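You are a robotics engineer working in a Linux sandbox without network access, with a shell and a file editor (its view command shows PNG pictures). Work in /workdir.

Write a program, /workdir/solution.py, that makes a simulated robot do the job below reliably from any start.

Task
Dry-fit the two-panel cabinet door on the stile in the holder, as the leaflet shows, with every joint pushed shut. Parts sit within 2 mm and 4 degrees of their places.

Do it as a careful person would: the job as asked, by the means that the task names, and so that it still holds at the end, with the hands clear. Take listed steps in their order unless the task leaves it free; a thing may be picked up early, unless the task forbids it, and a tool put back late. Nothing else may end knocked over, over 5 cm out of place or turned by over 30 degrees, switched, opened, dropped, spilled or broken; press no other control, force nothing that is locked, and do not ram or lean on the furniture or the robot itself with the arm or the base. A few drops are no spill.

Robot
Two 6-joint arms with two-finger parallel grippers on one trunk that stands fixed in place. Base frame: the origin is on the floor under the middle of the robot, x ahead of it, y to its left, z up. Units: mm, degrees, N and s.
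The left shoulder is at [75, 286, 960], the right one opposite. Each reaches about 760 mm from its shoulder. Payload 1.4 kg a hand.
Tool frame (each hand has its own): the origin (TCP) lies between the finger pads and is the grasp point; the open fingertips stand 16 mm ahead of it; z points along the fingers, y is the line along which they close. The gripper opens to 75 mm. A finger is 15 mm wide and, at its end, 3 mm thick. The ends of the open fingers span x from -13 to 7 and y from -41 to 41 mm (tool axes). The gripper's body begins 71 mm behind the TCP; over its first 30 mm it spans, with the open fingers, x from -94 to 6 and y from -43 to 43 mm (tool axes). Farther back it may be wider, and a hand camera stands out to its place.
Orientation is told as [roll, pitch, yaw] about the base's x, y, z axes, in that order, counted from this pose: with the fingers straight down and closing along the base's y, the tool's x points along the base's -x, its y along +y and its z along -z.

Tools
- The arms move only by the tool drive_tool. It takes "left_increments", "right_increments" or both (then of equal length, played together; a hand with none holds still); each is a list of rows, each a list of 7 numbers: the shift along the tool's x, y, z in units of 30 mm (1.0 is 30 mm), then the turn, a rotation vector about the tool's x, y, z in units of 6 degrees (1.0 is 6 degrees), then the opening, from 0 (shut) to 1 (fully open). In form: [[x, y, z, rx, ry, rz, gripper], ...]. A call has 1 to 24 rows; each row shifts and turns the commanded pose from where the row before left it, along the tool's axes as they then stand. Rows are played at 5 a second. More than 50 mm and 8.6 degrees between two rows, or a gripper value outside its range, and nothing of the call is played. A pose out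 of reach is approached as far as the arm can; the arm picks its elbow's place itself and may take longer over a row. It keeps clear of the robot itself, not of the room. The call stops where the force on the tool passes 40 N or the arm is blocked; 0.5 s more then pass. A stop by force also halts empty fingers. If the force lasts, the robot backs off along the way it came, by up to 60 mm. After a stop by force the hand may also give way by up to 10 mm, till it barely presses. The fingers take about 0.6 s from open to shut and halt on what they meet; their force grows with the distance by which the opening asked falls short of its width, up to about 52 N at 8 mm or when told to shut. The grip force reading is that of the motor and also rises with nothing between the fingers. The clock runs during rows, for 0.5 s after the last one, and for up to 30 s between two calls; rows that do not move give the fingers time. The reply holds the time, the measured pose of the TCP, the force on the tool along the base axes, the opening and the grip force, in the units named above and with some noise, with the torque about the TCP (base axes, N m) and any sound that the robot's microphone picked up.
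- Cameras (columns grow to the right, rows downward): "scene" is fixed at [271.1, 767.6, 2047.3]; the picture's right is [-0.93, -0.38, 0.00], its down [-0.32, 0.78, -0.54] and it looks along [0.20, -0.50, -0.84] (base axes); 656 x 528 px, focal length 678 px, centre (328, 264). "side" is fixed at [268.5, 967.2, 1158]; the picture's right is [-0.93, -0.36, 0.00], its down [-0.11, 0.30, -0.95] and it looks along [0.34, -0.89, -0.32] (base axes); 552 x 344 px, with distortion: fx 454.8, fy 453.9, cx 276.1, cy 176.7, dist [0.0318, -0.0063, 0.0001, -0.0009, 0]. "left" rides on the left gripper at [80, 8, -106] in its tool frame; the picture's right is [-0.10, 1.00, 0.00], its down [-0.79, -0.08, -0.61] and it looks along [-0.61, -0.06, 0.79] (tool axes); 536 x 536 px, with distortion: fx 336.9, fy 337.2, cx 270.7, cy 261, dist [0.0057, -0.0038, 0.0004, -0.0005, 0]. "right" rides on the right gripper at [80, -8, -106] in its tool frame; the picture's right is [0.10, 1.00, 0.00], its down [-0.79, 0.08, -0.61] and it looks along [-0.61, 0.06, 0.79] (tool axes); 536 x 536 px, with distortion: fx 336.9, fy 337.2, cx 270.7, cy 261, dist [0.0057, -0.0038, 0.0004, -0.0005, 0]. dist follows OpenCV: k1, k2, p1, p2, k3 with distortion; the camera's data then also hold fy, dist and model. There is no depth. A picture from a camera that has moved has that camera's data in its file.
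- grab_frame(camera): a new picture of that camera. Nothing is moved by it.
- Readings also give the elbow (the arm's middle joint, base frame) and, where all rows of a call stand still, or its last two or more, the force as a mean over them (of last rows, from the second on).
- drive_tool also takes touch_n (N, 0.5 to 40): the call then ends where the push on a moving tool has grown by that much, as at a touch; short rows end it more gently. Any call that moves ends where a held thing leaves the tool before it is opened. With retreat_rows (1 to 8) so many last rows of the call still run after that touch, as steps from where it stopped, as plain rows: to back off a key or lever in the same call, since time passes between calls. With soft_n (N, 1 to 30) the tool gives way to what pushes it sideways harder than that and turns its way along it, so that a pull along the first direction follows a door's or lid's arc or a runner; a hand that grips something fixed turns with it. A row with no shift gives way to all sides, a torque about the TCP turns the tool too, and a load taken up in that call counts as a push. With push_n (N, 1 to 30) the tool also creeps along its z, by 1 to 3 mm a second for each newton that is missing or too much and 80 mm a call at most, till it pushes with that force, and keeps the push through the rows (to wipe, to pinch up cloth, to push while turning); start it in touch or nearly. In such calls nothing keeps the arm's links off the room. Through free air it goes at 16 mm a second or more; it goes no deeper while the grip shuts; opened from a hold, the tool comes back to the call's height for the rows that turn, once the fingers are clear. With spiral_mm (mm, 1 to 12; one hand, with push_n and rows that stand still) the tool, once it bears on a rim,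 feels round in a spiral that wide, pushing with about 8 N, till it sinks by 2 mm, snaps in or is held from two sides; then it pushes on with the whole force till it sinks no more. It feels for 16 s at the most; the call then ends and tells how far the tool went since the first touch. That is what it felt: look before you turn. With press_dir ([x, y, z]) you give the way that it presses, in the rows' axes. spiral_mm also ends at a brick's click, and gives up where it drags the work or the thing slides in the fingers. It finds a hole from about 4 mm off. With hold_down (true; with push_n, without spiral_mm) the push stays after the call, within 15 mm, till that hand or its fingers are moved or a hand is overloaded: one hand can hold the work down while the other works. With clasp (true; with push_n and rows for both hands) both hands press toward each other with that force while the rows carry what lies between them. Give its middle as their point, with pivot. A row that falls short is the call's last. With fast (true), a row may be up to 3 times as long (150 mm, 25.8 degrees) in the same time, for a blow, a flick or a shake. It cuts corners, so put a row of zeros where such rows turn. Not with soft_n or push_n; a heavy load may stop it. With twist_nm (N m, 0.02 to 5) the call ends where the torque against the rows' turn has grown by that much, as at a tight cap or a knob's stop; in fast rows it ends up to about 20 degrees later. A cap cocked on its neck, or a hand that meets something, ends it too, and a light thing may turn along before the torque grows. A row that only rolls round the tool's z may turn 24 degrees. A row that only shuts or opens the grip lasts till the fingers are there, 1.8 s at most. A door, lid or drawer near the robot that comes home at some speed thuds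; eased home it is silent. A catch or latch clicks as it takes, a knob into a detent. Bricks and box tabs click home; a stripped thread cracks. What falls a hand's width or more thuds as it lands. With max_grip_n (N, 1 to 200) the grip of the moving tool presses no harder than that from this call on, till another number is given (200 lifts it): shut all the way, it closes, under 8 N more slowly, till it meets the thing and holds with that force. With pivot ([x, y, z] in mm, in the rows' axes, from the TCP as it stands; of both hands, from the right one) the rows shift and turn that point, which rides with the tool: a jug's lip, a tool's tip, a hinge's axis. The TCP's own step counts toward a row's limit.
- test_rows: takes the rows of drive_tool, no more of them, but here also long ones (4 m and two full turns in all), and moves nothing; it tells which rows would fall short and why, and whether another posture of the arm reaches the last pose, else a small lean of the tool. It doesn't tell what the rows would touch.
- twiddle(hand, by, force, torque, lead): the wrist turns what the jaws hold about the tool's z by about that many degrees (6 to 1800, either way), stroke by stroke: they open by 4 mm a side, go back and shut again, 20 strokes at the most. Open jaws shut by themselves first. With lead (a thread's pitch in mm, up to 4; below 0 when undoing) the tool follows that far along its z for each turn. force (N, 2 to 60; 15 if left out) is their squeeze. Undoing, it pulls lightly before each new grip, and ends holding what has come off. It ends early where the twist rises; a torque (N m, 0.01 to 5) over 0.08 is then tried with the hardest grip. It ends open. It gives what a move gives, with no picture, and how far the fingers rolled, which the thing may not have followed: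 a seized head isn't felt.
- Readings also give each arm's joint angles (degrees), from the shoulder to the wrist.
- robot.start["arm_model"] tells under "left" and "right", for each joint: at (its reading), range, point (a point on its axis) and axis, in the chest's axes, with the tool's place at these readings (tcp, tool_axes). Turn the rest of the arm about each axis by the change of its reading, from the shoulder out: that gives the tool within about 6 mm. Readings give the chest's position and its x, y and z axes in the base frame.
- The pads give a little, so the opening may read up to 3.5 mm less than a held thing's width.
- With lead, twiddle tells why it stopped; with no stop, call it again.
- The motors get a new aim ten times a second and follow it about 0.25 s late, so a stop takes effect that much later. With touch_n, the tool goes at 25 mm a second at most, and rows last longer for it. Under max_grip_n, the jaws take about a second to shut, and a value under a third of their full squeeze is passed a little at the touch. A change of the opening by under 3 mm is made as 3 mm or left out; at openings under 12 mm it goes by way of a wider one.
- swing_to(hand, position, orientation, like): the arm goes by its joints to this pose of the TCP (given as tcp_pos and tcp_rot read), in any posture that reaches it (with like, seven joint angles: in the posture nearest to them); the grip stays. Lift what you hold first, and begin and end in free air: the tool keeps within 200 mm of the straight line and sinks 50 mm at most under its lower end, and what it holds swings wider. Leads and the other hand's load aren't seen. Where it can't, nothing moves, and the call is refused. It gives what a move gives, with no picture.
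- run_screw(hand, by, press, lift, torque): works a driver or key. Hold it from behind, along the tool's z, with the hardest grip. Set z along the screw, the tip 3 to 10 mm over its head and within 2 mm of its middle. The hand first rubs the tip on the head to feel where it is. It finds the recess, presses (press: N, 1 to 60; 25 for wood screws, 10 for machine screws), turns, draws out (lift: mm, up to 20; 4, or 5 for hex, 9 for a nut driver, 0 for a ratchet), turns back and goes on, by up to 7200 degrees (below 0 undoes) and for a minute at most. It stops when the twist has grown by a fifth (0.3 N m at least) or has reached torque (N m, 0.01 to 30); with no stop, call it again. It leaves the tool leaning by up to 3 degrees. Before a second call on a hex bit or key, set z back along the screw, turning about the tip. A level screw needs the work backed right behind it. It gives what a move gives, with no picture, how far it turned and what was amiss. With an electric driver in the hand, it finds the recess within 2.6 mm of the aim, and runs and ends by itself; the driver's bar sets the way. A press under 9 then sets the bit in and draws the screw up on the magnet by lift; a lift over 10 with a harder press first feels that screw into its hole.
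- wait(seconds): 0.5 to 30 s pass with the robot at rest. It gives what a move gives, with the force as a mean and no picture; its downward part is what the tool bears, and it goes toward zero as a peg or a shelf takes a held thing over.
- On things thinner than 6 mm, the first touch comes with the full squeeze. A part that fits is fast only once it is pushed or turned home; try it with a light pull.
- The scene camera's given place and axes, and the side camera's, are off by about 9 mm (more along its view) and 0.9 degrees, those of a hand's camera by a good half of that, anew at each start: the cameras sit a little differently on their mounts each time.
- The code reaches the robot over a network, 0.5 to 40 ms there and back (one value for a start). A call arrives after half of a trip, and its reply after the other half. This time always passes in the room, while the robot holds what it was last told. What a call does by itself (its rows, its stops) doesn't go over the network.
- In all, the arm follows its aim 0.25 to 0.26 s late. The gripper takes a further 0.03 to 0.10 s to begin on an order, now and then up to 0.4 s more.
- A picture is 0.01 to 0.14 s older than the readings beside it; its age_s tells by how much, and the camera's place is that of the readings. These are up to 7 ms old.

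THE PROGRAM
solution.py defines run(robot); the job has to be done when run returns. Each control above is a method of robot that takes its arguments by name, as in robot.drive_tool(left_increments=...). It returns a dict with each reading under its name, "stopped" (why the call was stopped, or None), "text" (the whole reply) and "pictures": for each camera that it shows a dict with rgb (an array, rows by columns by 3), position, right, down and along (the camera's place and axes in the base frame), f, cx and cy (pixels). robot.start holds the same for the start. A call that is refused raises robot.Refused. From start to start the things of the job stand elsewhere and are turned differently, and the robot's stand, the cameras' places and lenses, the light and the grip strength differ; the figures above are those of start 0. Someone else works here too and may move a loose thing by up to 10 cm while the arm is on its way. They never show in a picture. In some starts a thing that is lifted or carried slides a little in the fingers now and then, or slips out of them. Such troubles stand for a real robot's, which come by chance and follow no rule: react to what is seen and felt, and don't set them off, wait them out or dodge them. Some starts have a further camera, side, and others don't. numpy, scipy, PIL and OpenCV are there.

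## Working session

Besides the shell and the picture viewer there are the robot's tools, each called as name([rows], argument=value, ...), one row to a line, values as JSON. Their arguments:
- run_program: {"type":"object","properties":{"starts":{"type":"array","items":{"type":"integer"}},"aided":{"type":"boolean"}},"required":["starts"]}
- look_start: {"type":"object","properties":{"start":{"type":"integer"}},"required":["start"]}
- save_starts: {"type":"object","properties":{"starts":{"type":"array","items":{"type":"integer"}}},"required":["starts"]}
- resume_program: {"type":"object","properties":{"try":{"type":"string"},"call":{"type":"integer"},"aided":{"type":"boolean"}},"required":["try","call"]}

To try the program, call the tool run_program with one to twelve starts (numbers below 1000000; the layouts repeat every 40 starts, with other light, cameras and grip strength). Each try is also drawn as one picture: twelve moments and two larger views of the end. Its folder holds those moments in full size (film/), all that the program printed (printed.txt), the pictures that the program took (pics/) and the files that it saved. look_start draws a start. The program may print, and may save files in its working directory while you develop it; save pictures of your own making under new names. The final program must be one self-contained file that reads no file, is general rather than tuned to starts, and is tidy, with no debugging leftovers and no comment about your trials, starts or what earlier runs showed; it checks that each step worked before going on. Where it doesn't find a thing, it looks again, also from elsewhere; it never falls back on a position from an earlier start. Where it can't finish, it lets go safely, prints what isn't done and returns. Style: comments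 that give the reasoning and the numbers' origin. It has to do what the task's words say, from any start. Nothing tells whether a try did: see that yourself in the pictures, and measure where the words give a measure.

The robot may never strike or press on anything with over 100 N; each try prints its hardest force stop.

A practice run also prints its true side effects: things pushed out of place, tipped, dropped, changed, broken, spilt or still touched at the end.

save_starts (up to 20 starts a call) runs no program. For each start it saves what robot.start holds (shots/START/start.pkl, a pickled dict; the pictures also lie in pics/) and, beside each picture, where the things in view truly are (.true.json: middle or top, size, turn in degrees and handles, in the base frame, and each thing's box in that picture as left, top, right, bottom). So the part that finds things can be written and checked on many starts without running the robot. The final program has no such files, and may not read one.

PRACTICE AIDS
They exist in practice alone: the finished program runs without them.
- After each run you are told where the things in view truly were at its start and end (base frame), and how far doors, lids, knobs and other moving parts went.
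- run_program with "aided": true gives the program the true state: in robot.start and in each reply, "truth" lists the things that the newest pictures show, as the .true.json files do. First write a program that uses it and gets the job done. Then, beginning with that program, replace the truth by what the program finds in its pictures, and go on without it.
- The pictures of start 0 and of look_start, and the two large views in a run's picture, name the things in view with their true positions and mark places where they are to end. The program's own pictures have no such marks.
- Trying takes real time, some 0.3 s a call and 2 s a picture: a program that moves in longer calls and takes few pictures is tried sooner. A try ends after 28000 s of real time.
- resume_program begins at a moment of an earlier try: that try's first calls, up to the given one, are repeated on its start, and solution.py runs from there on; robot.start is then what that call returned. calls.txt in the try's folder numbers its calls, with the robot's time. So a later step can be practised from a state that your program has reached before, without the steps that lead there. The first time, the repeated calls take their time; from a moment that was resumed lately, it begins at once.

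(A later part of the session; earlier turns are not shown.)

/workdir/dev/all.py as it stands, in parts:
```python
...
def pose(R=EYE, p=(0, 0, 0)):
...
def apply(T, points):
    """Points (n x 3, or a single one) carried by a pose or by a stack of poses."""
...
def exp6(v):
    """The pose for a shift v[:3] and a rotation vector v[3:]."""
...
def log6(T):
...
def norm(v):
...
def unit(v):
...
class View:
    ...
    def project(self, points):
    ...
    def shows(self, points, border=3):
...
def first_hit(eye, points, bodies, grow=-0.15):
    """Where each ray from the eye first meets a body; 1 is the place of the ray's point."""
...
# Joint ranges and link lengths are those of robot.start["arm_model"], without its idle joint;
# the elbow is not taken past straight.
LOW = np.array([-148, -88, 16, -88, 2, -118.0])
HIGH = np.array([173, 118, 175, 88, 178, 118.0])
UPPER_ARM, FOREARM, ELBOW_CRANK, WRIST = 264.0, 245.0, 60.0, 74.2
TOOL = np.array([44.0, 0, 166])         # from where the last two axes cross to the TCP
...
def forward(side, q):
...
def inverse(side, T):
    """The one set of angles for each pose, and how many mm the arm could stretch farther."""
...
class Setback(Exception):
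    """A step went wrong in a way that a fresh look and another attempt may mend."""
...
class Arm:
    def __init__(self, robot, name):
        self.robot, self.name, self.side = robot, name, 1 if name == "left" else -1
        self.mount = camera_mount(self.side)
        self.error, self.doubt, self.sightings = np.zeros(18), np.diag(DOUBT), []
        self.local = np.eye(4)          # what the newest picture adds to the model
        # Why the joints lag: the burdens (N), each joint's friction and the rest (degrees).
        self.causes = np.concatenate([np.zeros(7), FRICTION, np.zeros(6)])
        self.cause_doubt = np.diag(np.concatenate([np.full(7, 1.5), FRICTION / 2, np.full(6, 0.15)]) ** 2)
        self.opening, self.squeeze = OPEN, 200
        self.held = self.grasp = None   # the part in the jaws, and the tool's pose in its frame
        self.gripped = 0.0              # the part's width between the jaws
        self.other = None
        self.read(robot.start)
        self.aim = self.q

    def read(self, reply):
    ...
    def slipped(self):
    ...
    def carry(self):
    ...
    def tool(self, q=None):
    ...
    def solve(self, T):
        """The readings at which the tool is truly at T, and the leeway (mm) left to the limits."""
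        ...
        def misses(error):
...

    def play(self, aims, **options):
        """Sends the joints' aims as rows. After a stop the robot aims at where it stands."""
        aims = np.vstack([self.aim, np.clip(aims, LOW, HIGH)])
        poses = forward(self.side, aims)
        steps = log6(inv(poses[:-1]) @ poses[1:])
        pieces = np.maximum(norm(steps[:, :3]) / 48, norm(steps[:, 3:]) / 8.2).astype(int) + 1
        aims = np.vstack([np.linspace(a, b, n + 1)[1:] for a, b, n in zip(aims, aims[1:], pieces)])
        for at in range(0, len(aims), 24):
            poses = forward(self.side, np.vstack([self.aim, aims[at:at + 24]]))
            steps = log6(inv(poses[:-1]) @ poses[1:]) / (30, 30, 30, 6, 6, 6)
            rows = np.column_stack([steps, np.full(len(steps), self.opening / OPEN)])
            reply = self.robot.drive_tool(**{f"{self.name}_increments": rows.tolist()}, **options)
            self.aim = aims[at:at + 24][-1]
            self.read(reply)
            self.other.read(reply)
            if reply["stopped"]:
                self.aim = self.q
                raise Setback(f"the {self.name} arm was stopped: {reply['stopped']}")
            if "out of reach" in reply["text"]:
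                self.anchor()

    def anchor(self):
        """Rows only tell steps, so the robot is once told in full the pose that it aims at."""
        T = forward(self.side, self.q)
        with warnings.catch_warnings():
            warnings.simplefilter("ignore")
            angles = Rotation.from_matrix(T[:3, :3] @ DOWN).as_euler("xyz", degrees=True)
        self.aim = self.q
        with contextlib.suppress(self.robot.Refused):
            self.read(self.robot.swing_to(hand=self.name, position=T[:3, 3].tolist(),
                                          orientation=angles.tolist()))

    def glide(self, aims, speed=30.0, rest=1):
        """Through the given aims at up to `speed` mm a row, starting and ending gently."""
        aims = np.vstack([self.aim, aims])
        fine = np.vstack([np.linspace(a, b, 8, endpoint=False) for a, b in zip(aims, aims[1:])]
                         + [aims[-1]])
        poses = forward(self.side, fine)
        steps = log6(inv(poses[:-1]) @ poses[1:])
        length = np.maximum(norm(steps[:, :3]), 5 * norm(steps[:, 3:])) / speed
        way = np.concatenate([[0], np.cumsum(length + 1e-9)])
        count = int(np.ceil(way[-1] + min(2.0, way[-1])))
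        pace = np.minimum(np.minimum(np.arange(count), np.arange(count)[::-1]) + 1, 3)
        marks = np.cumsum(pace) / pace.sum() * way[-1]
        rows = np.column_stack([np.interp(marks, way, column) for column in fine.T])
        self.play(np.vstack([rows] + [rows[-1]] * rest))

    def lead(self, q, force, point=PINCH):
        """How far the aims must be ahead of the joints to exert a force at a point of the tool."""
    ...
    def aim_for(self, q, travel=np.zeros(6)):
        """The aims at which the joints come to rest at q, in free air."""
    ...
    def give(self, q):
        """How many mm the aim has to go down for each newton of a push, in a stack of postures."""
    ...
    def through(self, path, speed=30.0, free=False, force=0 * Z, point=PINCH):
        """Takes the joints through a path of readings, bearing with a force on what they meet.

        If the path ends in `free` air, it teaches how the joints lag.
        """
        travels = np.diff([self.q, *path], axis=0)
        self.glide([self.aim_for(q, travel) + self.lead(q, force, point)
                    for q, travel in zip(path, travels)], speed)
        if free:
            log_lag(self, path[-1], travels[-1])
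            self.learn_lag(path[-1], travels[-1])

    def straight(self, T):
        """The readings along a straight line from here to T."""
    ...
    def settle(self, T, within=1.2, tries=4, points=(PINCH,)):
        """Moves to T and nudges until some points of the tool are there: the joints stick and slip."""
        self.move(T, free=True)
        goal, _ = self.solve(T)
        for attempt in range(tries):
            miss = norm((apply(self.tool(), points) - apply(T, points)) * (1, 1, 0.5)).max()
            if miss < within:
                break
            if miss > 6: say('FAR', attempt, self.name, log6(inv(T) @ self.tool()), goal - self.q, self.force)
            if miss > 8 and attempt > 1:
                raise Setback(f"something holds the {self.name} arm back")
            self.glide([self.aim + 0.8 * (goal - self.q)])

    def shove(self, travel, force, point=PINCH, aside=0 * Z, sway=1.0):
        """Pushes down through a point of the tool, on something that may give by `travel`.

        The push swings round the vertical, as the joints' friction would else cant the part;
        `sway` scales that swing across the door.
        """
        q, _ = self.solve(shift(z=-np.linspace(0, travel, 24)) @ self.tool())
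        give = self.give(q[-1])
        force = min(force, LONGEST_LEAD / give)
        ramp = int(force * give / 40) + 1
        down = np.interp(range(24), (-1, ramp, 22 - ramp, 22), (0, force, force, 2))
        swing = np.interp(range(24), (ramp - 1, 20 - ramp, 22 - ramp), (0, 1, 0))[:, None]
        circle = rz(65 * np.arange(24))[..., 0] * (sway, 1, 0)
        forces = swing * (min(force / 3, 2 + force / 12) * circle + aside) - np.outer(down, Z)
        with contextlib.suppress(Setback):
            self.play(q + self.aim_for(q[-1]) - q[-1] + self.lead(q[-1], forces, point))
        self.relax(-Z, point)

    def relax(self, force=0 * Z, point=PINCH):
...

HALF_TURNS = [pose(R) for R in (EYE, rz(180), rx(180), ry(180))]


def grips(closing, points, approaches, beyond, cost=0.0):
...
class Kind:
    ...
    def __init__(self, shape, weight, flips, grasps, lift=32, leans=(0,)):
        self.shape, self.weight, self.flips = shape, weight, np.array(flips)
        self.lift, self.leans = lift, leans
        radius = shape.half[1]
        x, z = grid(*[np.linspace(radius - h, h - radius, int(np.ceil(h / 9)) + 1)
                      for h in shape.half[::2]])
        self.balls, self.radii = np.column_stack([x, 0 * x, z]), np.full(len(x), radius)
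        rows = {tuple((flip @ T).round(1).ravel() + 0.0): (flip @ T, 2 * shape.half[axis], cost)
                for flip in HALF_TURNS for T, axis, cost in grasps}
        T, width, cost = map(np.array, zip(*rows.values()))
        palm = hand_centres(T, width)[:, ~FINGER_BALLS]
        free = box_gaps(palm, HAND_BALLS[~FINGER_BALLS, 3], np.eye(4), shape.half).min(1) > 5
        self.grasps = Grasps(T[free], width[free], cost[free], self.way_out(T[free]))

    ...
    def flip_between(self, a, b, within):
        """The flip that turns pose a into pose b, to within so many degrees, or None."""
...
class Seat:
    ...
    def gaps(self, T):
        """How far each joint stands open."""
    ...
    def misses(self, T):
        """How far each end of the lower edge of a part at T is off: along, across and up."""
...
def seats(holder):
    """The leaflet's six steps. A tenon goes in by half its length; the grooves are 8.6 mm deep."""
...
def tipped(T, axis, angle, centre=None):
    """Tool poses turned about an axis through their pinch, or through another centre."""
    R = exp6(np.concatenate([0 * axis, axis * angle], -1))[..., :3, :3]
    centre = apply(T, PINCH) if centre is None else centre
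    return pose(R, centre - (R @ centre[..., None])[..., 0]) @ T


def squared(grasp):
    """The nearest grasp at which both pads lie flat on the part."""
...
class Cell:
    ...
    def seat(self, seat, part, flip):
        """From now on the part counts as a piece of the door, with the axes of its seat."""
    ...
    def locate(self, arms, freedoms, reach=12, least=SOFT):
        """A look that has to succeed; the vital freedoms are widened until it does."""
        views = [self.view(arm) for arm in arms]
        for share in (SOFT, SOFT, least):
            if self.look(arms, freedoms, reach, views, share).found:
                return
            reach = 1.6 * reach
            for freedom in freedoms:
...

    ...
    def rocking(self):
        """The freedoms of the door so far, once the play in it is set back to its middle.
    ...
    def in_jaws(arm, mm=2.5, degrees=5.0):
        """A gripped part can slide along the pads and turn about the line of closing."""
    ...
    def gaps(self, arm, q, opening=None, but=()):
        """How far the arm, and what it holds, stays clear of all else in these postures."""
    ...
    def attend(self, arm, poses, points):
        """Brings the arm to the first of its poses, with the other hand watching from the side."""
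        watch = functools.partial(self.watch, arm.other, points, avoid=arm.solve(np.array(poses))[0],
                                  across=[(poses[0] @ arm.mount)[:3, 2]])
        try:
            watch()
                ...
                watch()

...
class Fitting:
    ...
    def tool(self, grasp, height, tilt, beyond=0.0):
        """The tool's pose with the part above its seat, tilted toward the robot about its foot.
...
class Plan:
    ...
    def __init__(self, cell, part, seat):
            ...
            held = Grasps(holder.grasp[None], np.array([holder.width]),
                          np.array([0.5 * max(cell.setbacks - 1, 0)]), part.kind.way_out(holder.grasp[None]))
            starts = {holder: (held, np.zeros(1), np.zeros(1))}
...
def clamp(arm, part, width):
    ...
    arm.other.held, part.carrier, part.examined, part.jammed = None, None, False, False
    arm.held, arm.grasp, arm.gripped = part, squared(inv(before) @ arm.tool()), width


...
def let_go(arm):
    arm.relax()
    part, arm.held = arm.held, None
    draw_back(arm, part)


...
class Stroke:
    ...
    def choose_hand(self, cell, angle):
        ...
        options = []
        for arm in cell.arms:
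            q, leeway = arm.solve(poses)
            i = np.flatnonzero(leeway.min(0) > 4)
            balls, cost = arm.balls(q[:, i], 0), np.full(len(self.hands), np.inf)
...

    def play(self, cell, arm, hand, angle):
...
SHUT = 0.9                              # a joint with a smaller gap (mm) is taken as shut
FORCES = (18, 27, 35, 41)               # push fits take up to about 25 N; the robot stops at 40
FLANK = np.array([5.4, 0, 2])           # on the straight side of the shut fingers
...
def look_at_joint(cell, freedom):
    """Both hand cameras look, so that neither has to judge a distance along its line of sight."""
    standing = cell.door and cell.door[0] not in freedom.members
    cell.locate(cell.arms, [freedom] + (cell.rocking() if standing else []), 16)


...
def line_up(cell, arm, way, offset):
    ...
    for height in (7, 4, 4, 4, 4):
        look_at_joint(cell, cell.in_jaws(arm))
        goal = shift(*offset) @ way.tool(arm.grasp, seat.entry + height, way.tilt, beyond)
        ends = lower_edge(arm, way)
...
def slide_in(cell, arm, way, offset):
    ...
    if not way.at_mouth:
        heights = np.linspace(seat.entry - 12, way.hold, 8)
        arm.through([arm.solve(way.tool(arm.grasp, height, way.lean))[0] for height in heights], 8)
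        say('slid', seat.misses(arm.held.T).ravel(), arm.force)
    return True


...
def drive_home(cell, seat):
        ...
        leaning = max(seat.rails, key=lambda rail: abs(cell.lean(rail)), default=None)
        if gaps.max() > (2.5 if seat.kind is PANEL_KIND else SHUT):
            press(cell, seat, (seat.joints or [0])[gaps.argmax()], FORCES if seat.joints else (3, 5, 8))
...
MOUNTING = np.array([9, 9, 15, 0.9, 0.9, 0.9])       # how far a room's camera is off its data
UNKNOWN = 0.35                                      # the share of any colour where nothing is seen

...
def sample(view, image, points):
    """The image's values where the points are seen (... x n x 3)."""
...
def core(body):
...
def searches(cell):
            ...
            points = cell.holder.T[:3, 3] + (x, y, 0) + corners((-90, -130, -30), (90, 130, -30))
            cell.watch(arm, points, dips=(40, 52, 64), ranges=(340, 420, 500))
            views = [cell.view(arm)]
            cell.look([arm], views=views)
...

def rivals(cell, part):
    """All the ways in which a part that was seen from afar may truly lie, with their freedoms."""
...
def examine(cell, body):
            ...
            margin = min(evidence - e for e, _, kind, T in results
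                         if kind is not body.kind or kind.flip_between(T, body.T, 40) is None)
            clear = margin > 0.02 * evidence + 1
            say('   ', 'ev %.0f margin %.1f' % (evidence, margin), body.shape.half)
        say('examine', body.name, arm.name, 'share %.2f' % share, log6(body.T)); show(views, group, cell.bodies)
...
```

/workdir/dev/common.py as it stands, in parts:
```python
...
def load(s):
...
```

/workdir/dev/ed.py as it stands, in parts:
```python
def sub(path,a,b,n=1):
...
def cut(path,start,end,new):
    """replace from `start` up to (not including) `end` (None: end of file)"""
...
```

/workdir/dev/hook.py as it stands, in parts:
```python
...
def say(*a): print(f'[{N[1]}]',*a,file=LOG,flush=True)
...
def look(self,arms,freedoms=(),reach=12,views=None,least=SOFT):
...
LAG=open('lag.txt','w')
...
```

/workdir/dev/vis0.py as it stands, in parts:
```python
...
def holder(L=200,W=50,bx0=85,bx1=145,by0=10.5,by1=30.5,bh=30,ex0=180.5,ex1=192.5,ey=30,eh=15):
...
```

View /workdir/dev/m.png

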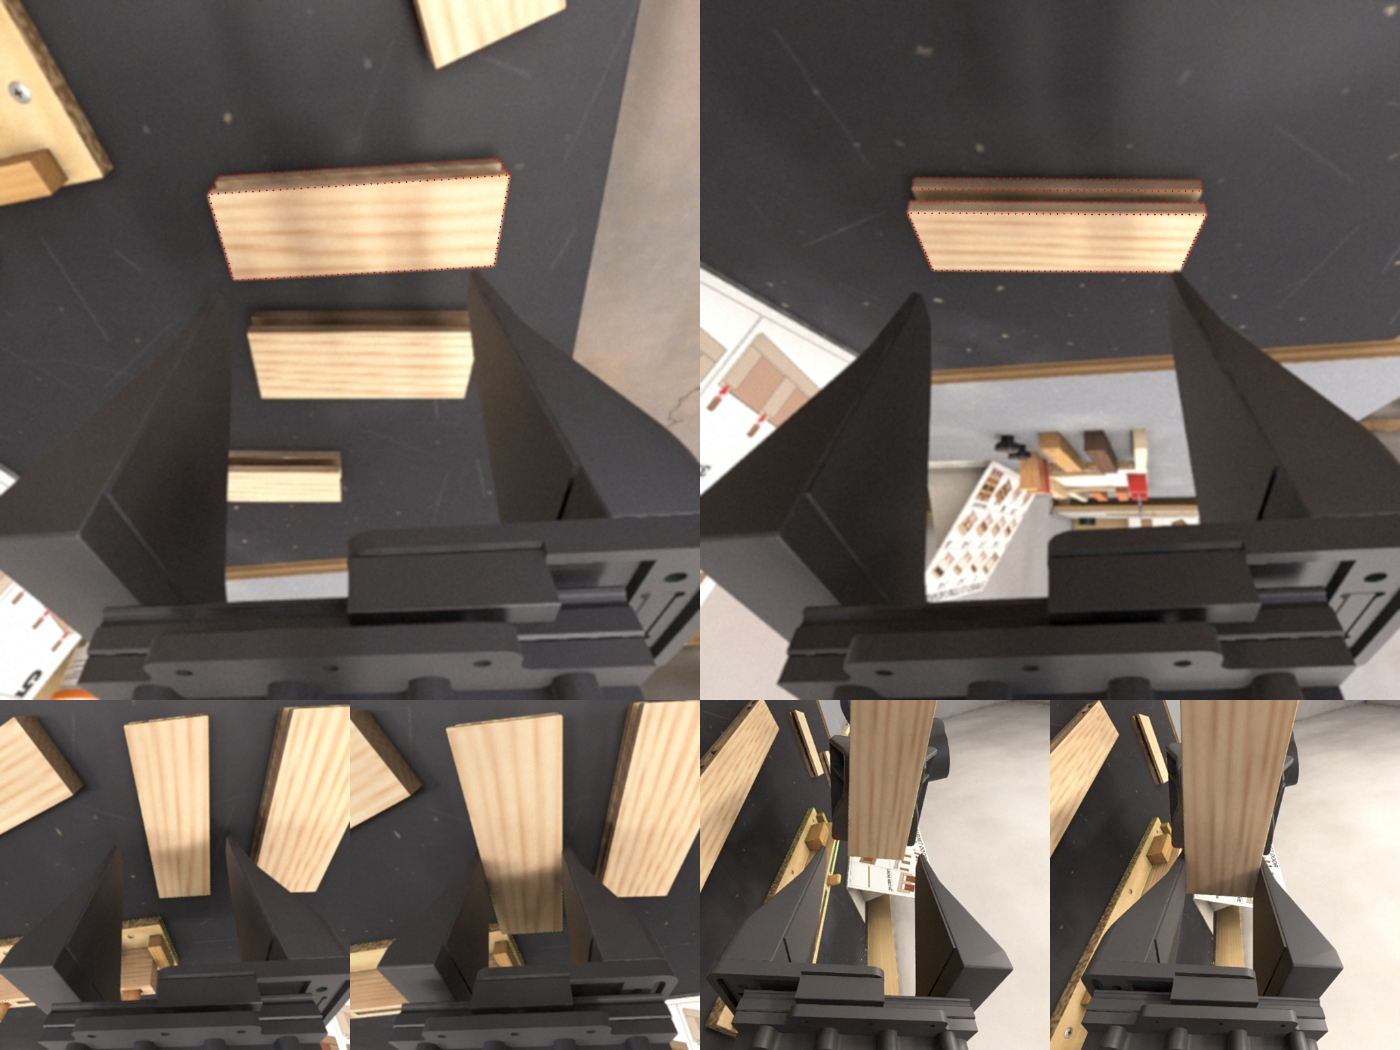

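```bash
cd /workdir; W=140 ./ev 7 | awk -F'[][]' '$2>=162 && $2<=247 || $2>=453' | grep -v 'still\|File\|~~\|\^\^' | cut -c1-135 | head -60
```

```text
[162] seated lower left tenon [0. 0. -0.3 0. -0. -0.2] []
[162] true -0.2573658291184948 [([597.0, 198.0, 797.0], 91.0, 179)]
[162] ===== lower middle tenon
[167] plan 0.7 right [0. -7.5 16.3 -96.2 96.2 46.9] 0.0 (0, 0)
[176] plan 0.7 right [0. -7.1 16.8 -96.7 96.6 46.4] 0.0 (0, 0)
[187] down [-0.4 -0.1 16.8 -0.4 -0.2 16.9] [-2.6 -2.6 0.1]
[191] entered [0.3 -0.6 13.5 0.3 -0.7 13.7] [-3.3 -2.5 0.4] []
[193] push 14 [0.7 0.2 8.9 0.7 -0.1 9.2] [2. 2.1 1.8] give 7.9
[195] seen [0.6 -0.6 9.1 0.6 -0.8 9.4] [0.3 0. 0.1 -0.1 -1. 0.] []
[197] push 22 [0.1 -0.8 5.5 0.1 -0.9 5.7] [-0.9 -0.9 1.3] give 7.9
[199] seen [0.5 -0.8 5.3 0.5 -1. 5.5] [0.4 0. 0. -0. -1.6 -0.] []
[204] seated lower middle tenon [0.1 -0.4 5.3 0.1 -0.4 5.4] []
[218] press left 0 18 give 6.0 pitch 30 sunk 20.8 [0.1 0. 4.1 0.1 0. 4.4] [8.6 16.5 -18.9] []
[221] seated lower middle tenon [0.2 0. 3.8 0.1 -0. 4.7] []
[240] look L067 ['left', 'right'] False sup 0.81/902 | tenon 0.28/48 [0. 0. 0. 0. 0. 0.] | stile 0.86/642 [0. 0. 0. 0. 0. 0.] cam 0.0/0
[240] press left 0 18 give 6.3 pitch 30 sunk 2.9 [-0.3 -0. 2.4 -0.3 -0. 1.8] [2. -2.5 1.1] []
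[241] drive_tool ['stopped in row 9 (left hand): the arm was blocked (hand on something outside); the commanded pose is now the measure
[244] press left 0 27 give 6.2 pitch 30 sunk 2.6 [0. -0. 0. 0. -0. 0.] [0.9 -3.3 1.3] []
[247] seated lower middle tenon [0. 0.1 0.2 0. -0. -0.3] []
[247] true -0.03744528130611435 [([597.0, 39.0, 797.0], -90.0, 4)]
[247] ===== lower right tenon
[453] seated middle rail [-0.3 0.1 0.1 -0.3 -1.7 0.3] []
[453] true 0.18974876421157205 [([596.0, 39.0, 862.0], -92.0, 180)]
[453] ===== right rail
[458] plan 1.6 left [0. 10.6 46.8 80.2 -80.2 61.5] 0.0 None
[463] FAR 0 left [-8.3 7.9 -3.8 -1.4 -0.5 0.6] [0.5 -0.4 2.1 -1.4 -1.3 1.1] [0.1 0.1 1.6]
[469] FAR 0 left [-6.4 8.1 -3.5 -1.1 -0.1 0.3] [0.7 -0.4 2.1 -1.7 -0.9 1.] [-1.9 -0.5 0.6]
[476] plan 1.4 left [0.1 9.5 48.3 80.2 -79.9 61.6] 0.0 None
[496] plan 0.2 right [-0.1 -6.7 -10.5 -23.5 -23.4 -87.7] 0.0 (0, 0)
[507] down [2.3 -2.3 19.3 2.3 -2.2 19.5] [2.1 0.7 3.1]
[511] entered [0.3 -1.1 18.9 0.3 -1.1 19.2] [-3.5 -1.1 -0.5] []
[520] down [1.2 -2.2 19.1 1.2 -2.3 19.3] [-0.6 -0.5 0.8]
[524] entered [0.8 -2.3 20.3 0.8 -2.4 20.5] [1.1 0. 1.1] []
[532] down [1.5 -5.6 20.4 1.5 -5.6 20.5] [7.4 2.3 2.7]
[536] entered [2.5 -4.9 20.9 2.5 -4.7 20.8] [-2.5 0. -0.4] []
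[544] down [0.6 -0.3 18.2 0.6 -0.3 18.2] [1.3 0.8 1.1]
[548] entered [0.6 -0.9 19.1 0.6 -0.6 18.7] [2. 0.7 0.8] []
[566] down [-0.9 -0.6 18.4 -0.9 -0.6 18.5] [-0.1 -0.2 0.9]
[570] entered [-1.4 0.1 0.3 -1.4 0. 0.1] [-0.1 -0.2 0.1] []
[575] seated right rail [-1.2 0.3 0.3 -1.2 -0. 0.3] []
[575] true 0.32571098683239086 [([596.0, -118.0, 862.0], 89.0, 180)]
[575] ===== left panel
[580] plan 0.5 right [61.5 0. 58. 127.3 0. -127.3] 0.0 (0, 20)
[592] plan 0.4 right [61.7 -0.1 58. 126.2 -0.3 -128.1] 0.0 (0, 50)
[605] entered [0.2 0.3 128.3 0.2 -0.1 129.1] [1.1 0.3 0.7] [np.float64(0.0), np.float64(-0.1)]
[606] slid [-0.4 0.3 49.6 -0.5 -0.9 49.6] [-1.3 -0.2 -0.9]
[606] Traceback (most recent call last):
 goals = shift(forks / 2 - 3) @ tipped(upright, unit(np.cross(upright[:3, 2], X)), angles[:, None], tip)
```

```bash
cd /workdir; W=140 ./ev 12 | awk -F'[][]' '$2>=215 && $2<=292 || $2>=334 && $2<=346 || $2>=498' | grep -v 'still\|File\|~~\|\^\^' | cut -c1-135 | head -60; for s in 20 3; do W=140 ./ev $s | awk '/===== right panel/{f=1} f' | grep '^\[' | cut -c1-130; done
```

```text
[244] down [-1.6 2.1 20.7 -1.6 2.1 20.7] [-0.9 -0.4 0.4]
[248] entered [-1.1 -0.2 16.3 -1.1 -0.2 16.3] [5. 4.7 1.5] []
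[250] push 14 [0.1 -0.2 8.6 0.1 -0.1 8.9] [1.7 1.5 0.3] give 5.4
[252] seen [-0.5 -0.6 8.6 -0.5 -0.4 8.9] [0.7 -0. -0.6 0.1 -1.8 0.1] []
[254] push 22 [-1.5 -2.7 -0.4 -1.5 -2.5 -0.2] [-6.6 -3.8 3.5] give 5.4
[256] seen [0.3 -1.4 -2. 0.3 -1.3 -1.7] [1.3 0. -1.6 -0. -1. 0.1] []
[259] SETBACK the tenon has not gone into its seat
[265] ===== lower middle tenon
[271] seated lower middle tenon [-0.1 -0. 1.5 -0.1 0.1 1.6] []
[289] press right 0 18 give 5.8 pitch 30 sunk 1.2 [0. 0. 0. 0. -0. 0.] [4.2 1.3 1.7] []
[292] seated lower middle tenon [0.2 -0. 0.2 0.2 0. -0.] []
[292] true 0.06332808506082088 [([547.0, -10.0, 797.0], -90.0, 1)]
[292] ===== lower right tenon
[334] seated lower right tenon [-0.1 -0. 0.3 -0.1 0. 0.6] []
[334] true 0.4540374982591455 [([547.0, -167.0, 797.0], -90.0, 2)]
[334] ===== left rail
[339] plan 0.6 left [0. 10.6 19.2 58.1 -58.1 75.7] 0.0 (0, 0)
[342] look L087 ['left'] False sup 0.16/161 | rail 0.06/118 [0. 0. 0. 0. 0. 0.] cam 0.0/0.0 0.1s
[342] look L088 ['left'] False sup 0.23/157 | rail 0.14/114 [0. 0. 0. 0. 0. 0.] cam 0.0/0.0 0.1s
[342] look L089 ['left'] False sup 0.25/168 | rail 0.18/125 [0. 0. 0. 0. 0. 0.] cam 0.0/0.0 0.1s
[342] SETBACK the rail is not where it should be
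[345] ===== left rail
[498] seated right rail [0.2 0.2 0.4 0.2 -0.3 0.3] []
[498] true 0.3147997715866353 [([547.0, -167.0, 862.0], 89.0, 180)]
[498] ===== right panel
[503] plan 1.0 right [37.9 0. 59.8 135.8 0. -118.1] 0.0 (3, 20)
[519] plan 0.7 right [37.4 0. 58.8 134.9 -0. -118.9] 0.0 (3, 20)
[536] entered [-2.9 14.7 128.8 -3. 12.7 130.1] [3.2 -1.9 -0.3] [np.float64(0.2), np.float64(-0.4)]
[541] FAR 1 right [1. -9.1 1.2 0.5 -0.1 -3.5] [-0.1 1.9 -4.4 7.3 -0. -1.3] [1.7 0.1 -1.2]
[542] FAR 2 right [-1.7 -15. 1. 0.9 -0.2 -6.4] [-0.1 2.4 -5.1 10.4 0. -1.2] [-6.9 1.3 -2.4]
[542] SETBACK something holds the right arm back
[546] ===== right panel
[546] plan 1.1 right [37.1 0.2 58.9 135.7 0.2 -118.2] 0.0 (6, 20)
[589] entered [-8.6 12.7 140.3 -8.6 10.6 139.6] [-8.6 2.9 -2.2] [np.float64(0.1), np.float64(-0.9)]
[618] entered [-3.9 3.1 139.8 -4. 6.6 141.] [-9.5 2.6 -1.9] [np.float64(-2.1), np.float64(-0.2)]
[637] entered [-13.4 9.2 140.2 -13.4 10.1 139.7] [-0.1 0.3 -0.3] [np.float64(0.1), np.float64(-0.1)]
[678] entered [-3.3 0.1 124. -3.3 0.2 126.3] [-2. 0. -0.9] [np.float64(1.2), np.float64(1.2)]
[679] slid [-30. -7.6 129.1 -31.2 -0.4 113.6] [-2. -0.7 21.6]
[679] Traceback (most recent call last):
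 goals = shift(forks / 2 - 3) @ tipped(upright, unit(np.cross(upright[:3, 2], X)), angles[:, None], tip)
[388] ===== right panel
[393] plan 1.4 right [59.3 0. 66.5 155.9 0. -90.] 0.0 None
[407] plan 1.3 right [58.5 -0. 67.1 -155.1 0.4 91.2] 0.0 None
[424] plan 0.3 left [-37.1 -0.2 60.4 -0.1 99. -0.] 0.0 (0, 20)
[445] entered [-0.4 -0.6 132.3 -0.4 0.1 132.2] [0.7 0.2 -0.5] [np.float64(-1.3), np.float64(-0.8)]
[446] slid [0.9 -0.8 22.4 0.9 0.4 22.7] [0.8 0.9 -0.6]
[446] Traceback (most recent call last):
[371] ===== right panel
[375] plan 0.6 right [-36.7 0. 66.5 -155.9 0. 90.] 0.0 (3, 50)
[386] plan 0.6 right [-36.6 0.1 65. 155.6 -0.2 -89.7] 0.0 (3, 50)
[407] entered [0.5 -1. 129.5 0.5 -0.4 129.8] [3.9 -1.2 0.1] [np.float64(-0.4), np.float64(0.2)]
[408] slid [-0.6 -2.7 50.6 -0.6 -1.9 50.6] [0.1 -0.5 -0.2]
[408] Traceback (most recent call last):
```

```bash
cd /workdir; W=200 ./trc 12 | awk -F'[][]' '$2>=519 && $2<=546 || $2>=660' | grep '^\[' | sed 's/| stile.*//' | cut -c1-170 | head -40; awk '$2>=519 && $2<=546' runs/028_start12/lag.txt; grep -c . runs/028_start12/lag.txt; ls runs/028_start12/pics | tail -3;  python3 -c "
import json;d=json.load(open('runs/028_start12/pics/'+sorted(__import__('os').listdir('runs/028_start12/pics'))[-2]));print(d.keys())"
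```

```text
[519] look L129 ['right'] True sup 0.85/423 | panel 0.84/50 [0.4 0. 0. 0.1 0.8 -0.1] cam 0.8/0.1 0.7s
[519] plan 0.7 right [37.4 0. 58.8 134.9 -0. -118.9] 0.0 (3, 20)
[524] look L130 ['left', 'right'] True sup 0.79/369 | panel 0.84/112 [0. 0.1 -0.3 0.2 -0.8 0.1] 
[524] line 7 [2.6 3.9 7.9 2. 3.9 6.]
[531] look L131 ['left', 'right'] True sup 0.80/373 | panel 0.84/133 [-0.2 0.2 0.4 0.1 -0.1 0.1] 
[531] line 4 [-0.8 0.2 -1.1 -0.6 0.3 -0.4]
[536] look L132 ['left', 'right'] True sup 0.72/396 | panel 0.68/125 [0.2 0.1 -0.4 0.2 0.2 0.1] 
[536] entered [-2.9 14.7 128.8 -3. 12.7 130.1] [3.2 -1.9 -0.3] [np.float64(0.2), np.float64(-0.4)]
[539] look L133 ['left', 'right'] True sup 0.77/409 | panel 0.83/126 [-0.1 0.1 0. 0.1 -0. 0.1] 
[539] line 7 [17.9 5.6 -2.4 15.7 5.6 -1.5]
[541] FAR 1 right [1. -9.1 1.2 0.5 -0.1 -3.5] [-0.1 1.9 -4.4 7.3 -0. -1.3] [1.7 0.1 -1.2]
[542] FAR 2 right [-1.7 -15. 1. 0.9 -0.2 -6.4] [-0.1 2.4 -5.1 10.4 0. -1.2] [-6.9 1.3 -2.4]
[542] PRINT setback: something holds the right arm back
[542] SETBACK something holds the right arm back
[546] ===== right panel
[546] plan 1.1 right [37.1 0.2 58.9 135.7 0.2 -118.2] 0.0 (6, 20)
[661] look L153 ['left', 'right'] True sup 0.73/584 | panel 0.55/130 [-0.4 0.1 -0. 0.2 -1. 0.3] 
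[661] line 4 [0. 2.5 -0.9 -0.2 2.5 -2.7]
[668] look L154 ['left', 'right'] True sup 0.74/626 | panel 0.63/163 [-0.5 0.2 1.5 0.2 2.6 0.1] 
[668] line 4 [0.7 -3.6 -1.1 0.6 -3.4 4.4]
[678] look L155 ['left', 'right'] True sup 0.74/590 | panel 0.60/152 [0.1 0.1 -0.3 0.3 -0.2 0.2] 
[678] entered [-3.3 0.1 124. -3.3 0.2 126.3] [-2. 0. -0.9] [np.float64(1.2), np.float64(1.2)]
[679] slid [-30. -7.6 129.1 -31.2 -0.4 113.6] [-2. -0.7 21.6]
[679] Traceback (most recent call last):
left 521 miss [-0.16, -0.24, 0.0, 0.17, -0.04, 0.1] lag [0.07, 0.08, -0.22, 0.17, 0.15, 0.29] mm 2.3
right 522 miss [-0.19, -0.16, -0.62, 3.06, 0.04, -2.59] lag [-0.21, -0.25, -0.34, 2.67, -1.0, -2.81] mm 5.2
right 525 miss [-0.12, 0.02, -0.1, 2.6, 0.11, -2.53] lag [-0.27, -0.11, 0.19, 2.26, -0.59, -2.74] mm 4.0
right 540 miss [-0.29, 1.57, -3.41, 5.18, 0.03, -3.31] lag [-0.43, 1.42, -3.11, 4.87, -0.94, -3.52] mm 4.5
left 546 miss [-0.04, 0.17, 0.02, -0.29, -0.03, -0.14] lag [-0.03, 0.0, 0.04, -0.05, -0.18, -0.14] mm 1.6
138
725_left.png
726_right.json
726_right.png
dict_keys(['position', 'right', 'down', 'along', 'f', 'cx', 'cy', 'fy', 'dist', 'model', 'age_s'])
```

```bash
cd /workdir; cat dev/ed.py; PYTHONPATH=dev python3 - <<'E'
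from ed import *
sub('g','np.concatenate([0 * axis, axis * angle], -1)','np.concatenate([0 * axis * angle, axis * angle], -1)')
# joint 5 away from the singularity
sub('d','''# the elbow is not taken past straight.
LOW = np.array([-148, -88, 16, -88, 2, -118.0])
HIGH = np.array([173, 118, 175, 88, 178, 118.0])''','''# the elbow is not taken past straight, nor the wrist to where its axes line up.
LOW = np.array([-148, -88, 16, -88, 10, -118.0])
HIGH = np.array([173, 118, 175, 88, 170, 118.0])''')
cut('e','    def play(self, aims, **options):','    def glide(','''    def play(self, aims, **options):
        """Sends the joints' aims as rows. After a stop the robot aims at where it stands."""
        aims = np.vstack([self.aim, aims])
        poses = forward(self.side, aims)
        steps = log6(inv(poses[:-1]) @ poses[1:])
        pieces = np.maximum(norm(steps[:, :3]) / 48, norm(steps[:, 3:]) / 8.2).astype(int) + 1
        aims = np.vstack([np.linspace(a, b, n + 1)[1:] for a, b, n in zip(aims, aims[1:], pieces)])
        poses = forward(self.side, np.vstack([self.aim, aims[:24]]))
        steps = log6(inv(poses[:-1]) @ poses[1:]) / (30, 30, 30, 6, 6, 6)
        rows = np.column_stack([steps, np.full(len(steps), self.opening / OPEN)])
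        try:
            reply = self.robot.drive_tool(**{f"{self.name}_increments": rows.tolist()}, **options)
        except self.robot.Refused as refusal:
            raise Setback(f"the {self.name} arm refused to move: {refusal}") from None
        self.aim = aims[:24][-1]
        self.read(reply)
        self.other.read(reply)
        if reply["stopped"]:
            self.aim, self.adrift = self.q, False
            raise Setback(f"the {self.name} arm was stopped: {reply['stopped']}")
        self.adrift |= "out of reach" in reply["text"]
        if len(aims) > 24:
            self.play(aims[24:], **options)

    def anchor(self):
        """Rows only tell steps, so the robot is told in full the pose that it aims at."""
        T = forward(self.side, self.q)
        with warnings.catch_warnings():
            warnings.simplefilter("ignore")
            angles = Rotation.from_matrix(T[:3, :3] @ DOWN).as_euler("xyz", degrees=True)
        with contextlib.suppress(self.robot.Refused):
            reply = self.robot.swing_to(hand=self.name, position=T[:3, 3].tolist(),
                                        orientation=angles.tolist())
            self.aim, self.adrift = self.q, False
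            self.read(reply)

''')
sub('e','''        self.other = None
''','''        self.failures = 0               # setbacks with the present grasp
        self.adrift = True              # whether the robot may aim elsewhere than `aim`
        self.other = None
''')
sub('e','''        aims = np.vstack([self.aim, aims])
        fine =''','''        aims = np.vstack([self.aim, np.clip(aims, LOWEST, HIGHEST)])
        fine =''')
sub('e','self.play(q + self.aim_for(q[-1]) - q[-1] + self.lead(q[-1], forces, point))','self.play(np.clip(q + self.aim_for(q[-1]) - q[-1] + self.lead(q[-1], forces, point),\n                              LOWEST, HIGHEST))')
sub('d','''UPPER_ARM, FOREARM''','''LOWEST, HIGHEST = LOW - (0, 0, 0, 0, 7, 0), HIGH + (0, 0, 0, 0, 7, 0)        # for their aims
UPPER_ARM, FOREARM''')
sub('e','''        if free:
            log_lag(self, path[-1], travels[-1])
''','''        if free and self.adrift:
            self.anchor()
            self.glide([self.aim_for(path[-1])])
        elif free:
            log_lag(self, path[-1], travels[-1])
''')
sub('e','''        goal, _ = self.solve(T)
        for attempt''','''        goal, _ = self.solve(T)
        for attempt''')
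sub('e','''            self.glide([self.aim + 0.8 * (goal - self.q)])
''','''            nudge = exp6(0.8 * log6(inv(self.tool()) @ T))
            before = self.q
            self.glide([inverse(self.side, forward(self.side, self.aim) @ nudge)[0]])
            log_lag(self, goal, self.q - before, 'nudge')
''')
# grasp penalty only until the grasp changes
sub('h','np.array([0.5 * max(cell.setbacks - 1, 0)])','np.array([0.5 * max(holder.failures - 1, 0)])')
sub('i','''    arm.held, arm.grasp, arm.gripped = part, squared(inv(before) @ arm.tool()), width
''','''    arm.held, arm.grasp, arm.gripped, arm.failures = part, squared(inv(before) @ arm.tool()), width, 0
''')
sub('l','''    for arm in cell.arms:
        if arm.slipped():''','''    for arm in cell.arms:
        arm.failures += 1
        if arm.slipped():''')
sub('i','''    arm.relax()
    part, arm.held = arm.held, None
    draw_back''','''    part, arm.held = arm.held, None
    arm.relax()
    draw_back''')
# watcher keeps off the aims of a hard push
sub('g','''        watch = functools.partial(self.watch, arm.other, points, avoid=arm.solve(np.array(poses))[0],
''','''        # The robot also keeps the aims of a hard push clear of the other arm.
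        q, _ = arm.solve(np.array(poses))
        pushing = q[-1] + arm.lead(q[-1], -Z * min(35, LONGEST_LEAD / arm.give(q[-1])))
        watch = functools.partial(self.watch, arm.other, points, avoid=[pushing, (pushing + q[-1]) / 2, *q],
''')
# groove check
sub('k','''def rivals(cell, part):''','''def groove_contrast(cell, views, part):
    """Above zero if a part's only groove is on the face where it is thought to be, else below.

    A face's middle is compared with its rims, which works in the shade too, where edges fade.
    """
    half, total = part.shape.half, 0
    along, out = (X, Z) if part.shape is STILE else (Z, X)
    for view, side in itertools.product(views, (1, -1)):
        line = np.outer(np.linspace(-0.85, 0.85, 40), along * half) + side * out * half
        strips = apply(part.T, line + np.outer((-6.8, 6.8, -2, 0, 2), Y)[:, None])
        eye, (a, b) = view.T[:3, 3], view.project(strips[:2])
        seen = np.abs((unit(np.gradient(a, axis=0)) * (b - a)[:, ::-1]) @ (1, -1)) > 7     # pixels wide
        for strip in strips[:2]:
            seen &= (view.shows(strip) & (first_hit(eye, strip, cell.bodies) > 1)
                     & (first_hit(eye, strip, view.screens, 2) > 1))
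        if seen.sum() > 10:
            light = np.median(sample(view, view.channels[..., 0], strips[:, seen]), 1)
            total += side * (GROOVE_SHADE - light[2:].min() / light[:2].mean())
            say('groove', part.name, side, seen.sum(), light, '%.2f' % (light[2:].min() / light[:2].mean()))
    return total


def rivals(cell, part):''')
sub('k','''UNKNOWN = 0.35 ''','''GROOVE_SHADE = 0.8                                  # grooves show darker than this, grain lighter
UNKNOWN = 0.35 ''')
sub('k','''dips=(40, 52, 64),
                       ranges=(220, 280, 350, 420))''','''dips=(32, 42, 52),
                       ranges=(220, 280, 350, 420))''')
sub('k','''                         if kind is not body.kind or kind.flip_between(T, body.T, 40) is None)
            clear = margin > 0.02 * evidence + 1
''','''                         if kind is not body.kind or abs(T[:3, 1] @ body.T[:3, 1]) < 0.77)
            clear = margin > 0.02 * evidence + 1
            if body.kind.lopsided:
                contrast = groove_contrast(cell, views, body)
                body.T = body.T if contrast > 0 else body.T @ TWIST
                clear &= abs(contrast) > 0.05
''')
sub('f','''HALF_TURNS = [pose(R) for R in (EYE, rz(180), rx(180), ry(180))]
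''','''HALF_TURNS = [pose(R) for R in (EYE, rz(180), rx(180), ry(180))]
TWIST = HALF_TURNS[3]                   # takes the groove of a stile or end rail to its other side
''')
sub('f','''        self.lift, self.leans = lift, leans
''','''        self.lift, self.leans, self.lopsided = lift, leans, len(flips) < 4
''')
sub('g','''            if self.look(arms, freedoms, reach, views, share).found:
                return
''','''            if self.look(arms, freedoms, reach, views, share).found:
                return views
''')
sub('j','''    cell.locate(cell.arms, [freedom] + (cell.rocking() if standing else []), 16)
''','''    return cell.locate(cell.arms, [freedom] + (cell.rocking() if standing else []), 16, 0.42)
''')
sub('j','''        look_at_joint(cell, cell.in_jaws(arm))
        goal =''','''        views = look_at_joint(cell, cell.in_jaws(arm))
        if height == 7 and seat.kind.lopsided and groove_contrast(cell, views, arm.held) < -0.07:
            arm.grasp = TWIST @ arm.grasp
            arm.carry()
            raise Setback(f"the {arm.held.name} has its groove on the other side")
        goal =''')
sub('j','''        heights = np.linspace(seat.entry - 12, way.hold, 8)
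        arm.through([arm.solve(way.tool(arm.grasp, height, way.lean))[0] for height in heights], 8)
        say('slid', seat.misses(arm.held.T).ravel(), arm.force)
    return True
''','''        for heights in np.split(np.linspace(seat.entry - 14, way.hold, 10), [2]):
            arm.through([arm.solve(way.tool(arm.grasp, height, way.lean))[0] for height in heights], 8)
            say('slid', seat.misses(arm.held.T).ravel(), arm.force)
            if seat.misses(arm.held.T)[:, 2].max() > heights[-1] + 8:
                return False
    return True
''')
sub('j','''        if gaps.max() > (2.5 if seat.kind is PANEL_KIND else SHUT):''','''        if gaps.max() > (2.5 if seat.kind is PANEL_KIND else SHUT if seat is cell.seats[-1] else NEARLY):''')
sub('j','''FORCES = (18''','''NEARLY = 1.4                            # the last pushes on the upper stile shut such a gap below
FORCES = (18''')
E
cat >> dev/hook.py <<'E'
def log_lag(arm,q,travel,kind='move'):
    load=arm.lead(q, Z * arm.held.kind.weight, inv(arm.grasp)[:3, 3]) if arm.held else np.zeros(6)
    print(json.dumps([arm.name,N[1],kind]+[np.round(v,3).tolist() for v in (q,travel,arm.aim,arm.q,load)]),file=LAG,flush=True)
core.log_lag=log_lag
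E
cat dev/sim.py | head -40
```

```text
def sub(path,a,b,n=1):
    path='/workdir/src/'+[f for f in __import__('os').listdir('/workdir/src') if f.startswith(path+'_')][0]
    s=open(path).read(); assert a in s,(path,a); open(path,'w').write(s.replace(a,b) if n==0 else s.replace(a,b,n))
def cut(path,start,end,new):
    """replace from `start` up to (not including) `end` (None: end of file)"""
    path='/workdir/src/'+[f for f in __import__('os').listdir('/workdir/src') if f.startswith(path+'_')][0]
    s=open(path).read(); i=s.index(start); j=s.index(end,i+1) if end else len(s); open(path,'w').write(s[:i]+new+s[j:])
from core import *
HOLD=pickle.load(open('/workdir/dev/holders.pkl','rb'))
class Fake:
    def __init__(s,n): s.start=load(n)
def world(cell,tr,h):
    """bodies from the truth"""
    cell.holder=Body('holder',HOLDER,pose(rz(-90),(h[0],h[1],774.5))); W=dict(stile=[],rail=[],tenon=[],panel=[])
    for t in tr:
        n=t['name']; c=np.array(t['centre'],float); R=rz(t['yaw'])
        if n=='door stile':
            if t['tilt']>45: R=R@rx(90 if np.sin(np.radians(t['yaw']))<0 else -90)
            else: c[2]+=.5
            W['stile'].append(Part('stile',STILE_KIND,pose(R,c)))
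        elif 'rail' in n: W['rail'].append(Part(n,NARROW_KIND if 'narrow' in n else WIDE_KIND,pose(R@rx(90),c)))
        elif n=='beech tenon': W['tenon'].append(Part('tenon',TENON_KIND,pose(R,c)))
        elif n=='door panel': W['panel'].append(Part('panel',PANEL_KIND,pose(R,c)))
        elif n=='tenon block': W['block']=Body('block',BLOCK,pose(R,c))
    if len(W['panel'])==2: W['stand']=Body('stand',STAND,pose(W['panel'][0].T[:3,:3],np.r_[(W['panel'][0].T+W['panel'][1].T)[:2,3]/2,753]))
    cell.bodies=[cell.holder]+W['stile']+W['rail']+W['tenon']+W['panel']+[W[k] for k in('block','stand') if k in W]
    for p in W['tenon']: p.carrier=W.get('block')
    for p in W['panel']: p.carrier=W.get('stand')
    return W

def leaflet(cell,c,yaw):
    sh=Shape().solid(np.array([(x,y,z) for x in(-210,210) for y,z in((-97,-133),(97,-133),(0,133))],float)).done()
    sh.boxes=[(np.array([0,0,z]),np.array([210,97*(133-z+22)/266,22])) for z in np.linspace(-111,111,6)]
    cell.bodies.append(Body('leaflet',sh,pose(rz(yaw),c)))

import core as _c
_named={id(v):k for k,v in vars(_c).items() if isinstance(v,(Shape,Kind))}
def dump(cell,path):
    class P(pickle.Pickler):
        def persistent_id(s,o): return 'robot' if o is cell.robot else _named.get(id(o))
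    with open(path,'wb') as f: P(f).dump(cell)
def undump(path,robot=None):
    class U(pickle.Unpickler):
        def persistent_load(s,k): return robot if k=='robot' else getattr(_c,k)
    return U(open(path,'rb')).load()
```

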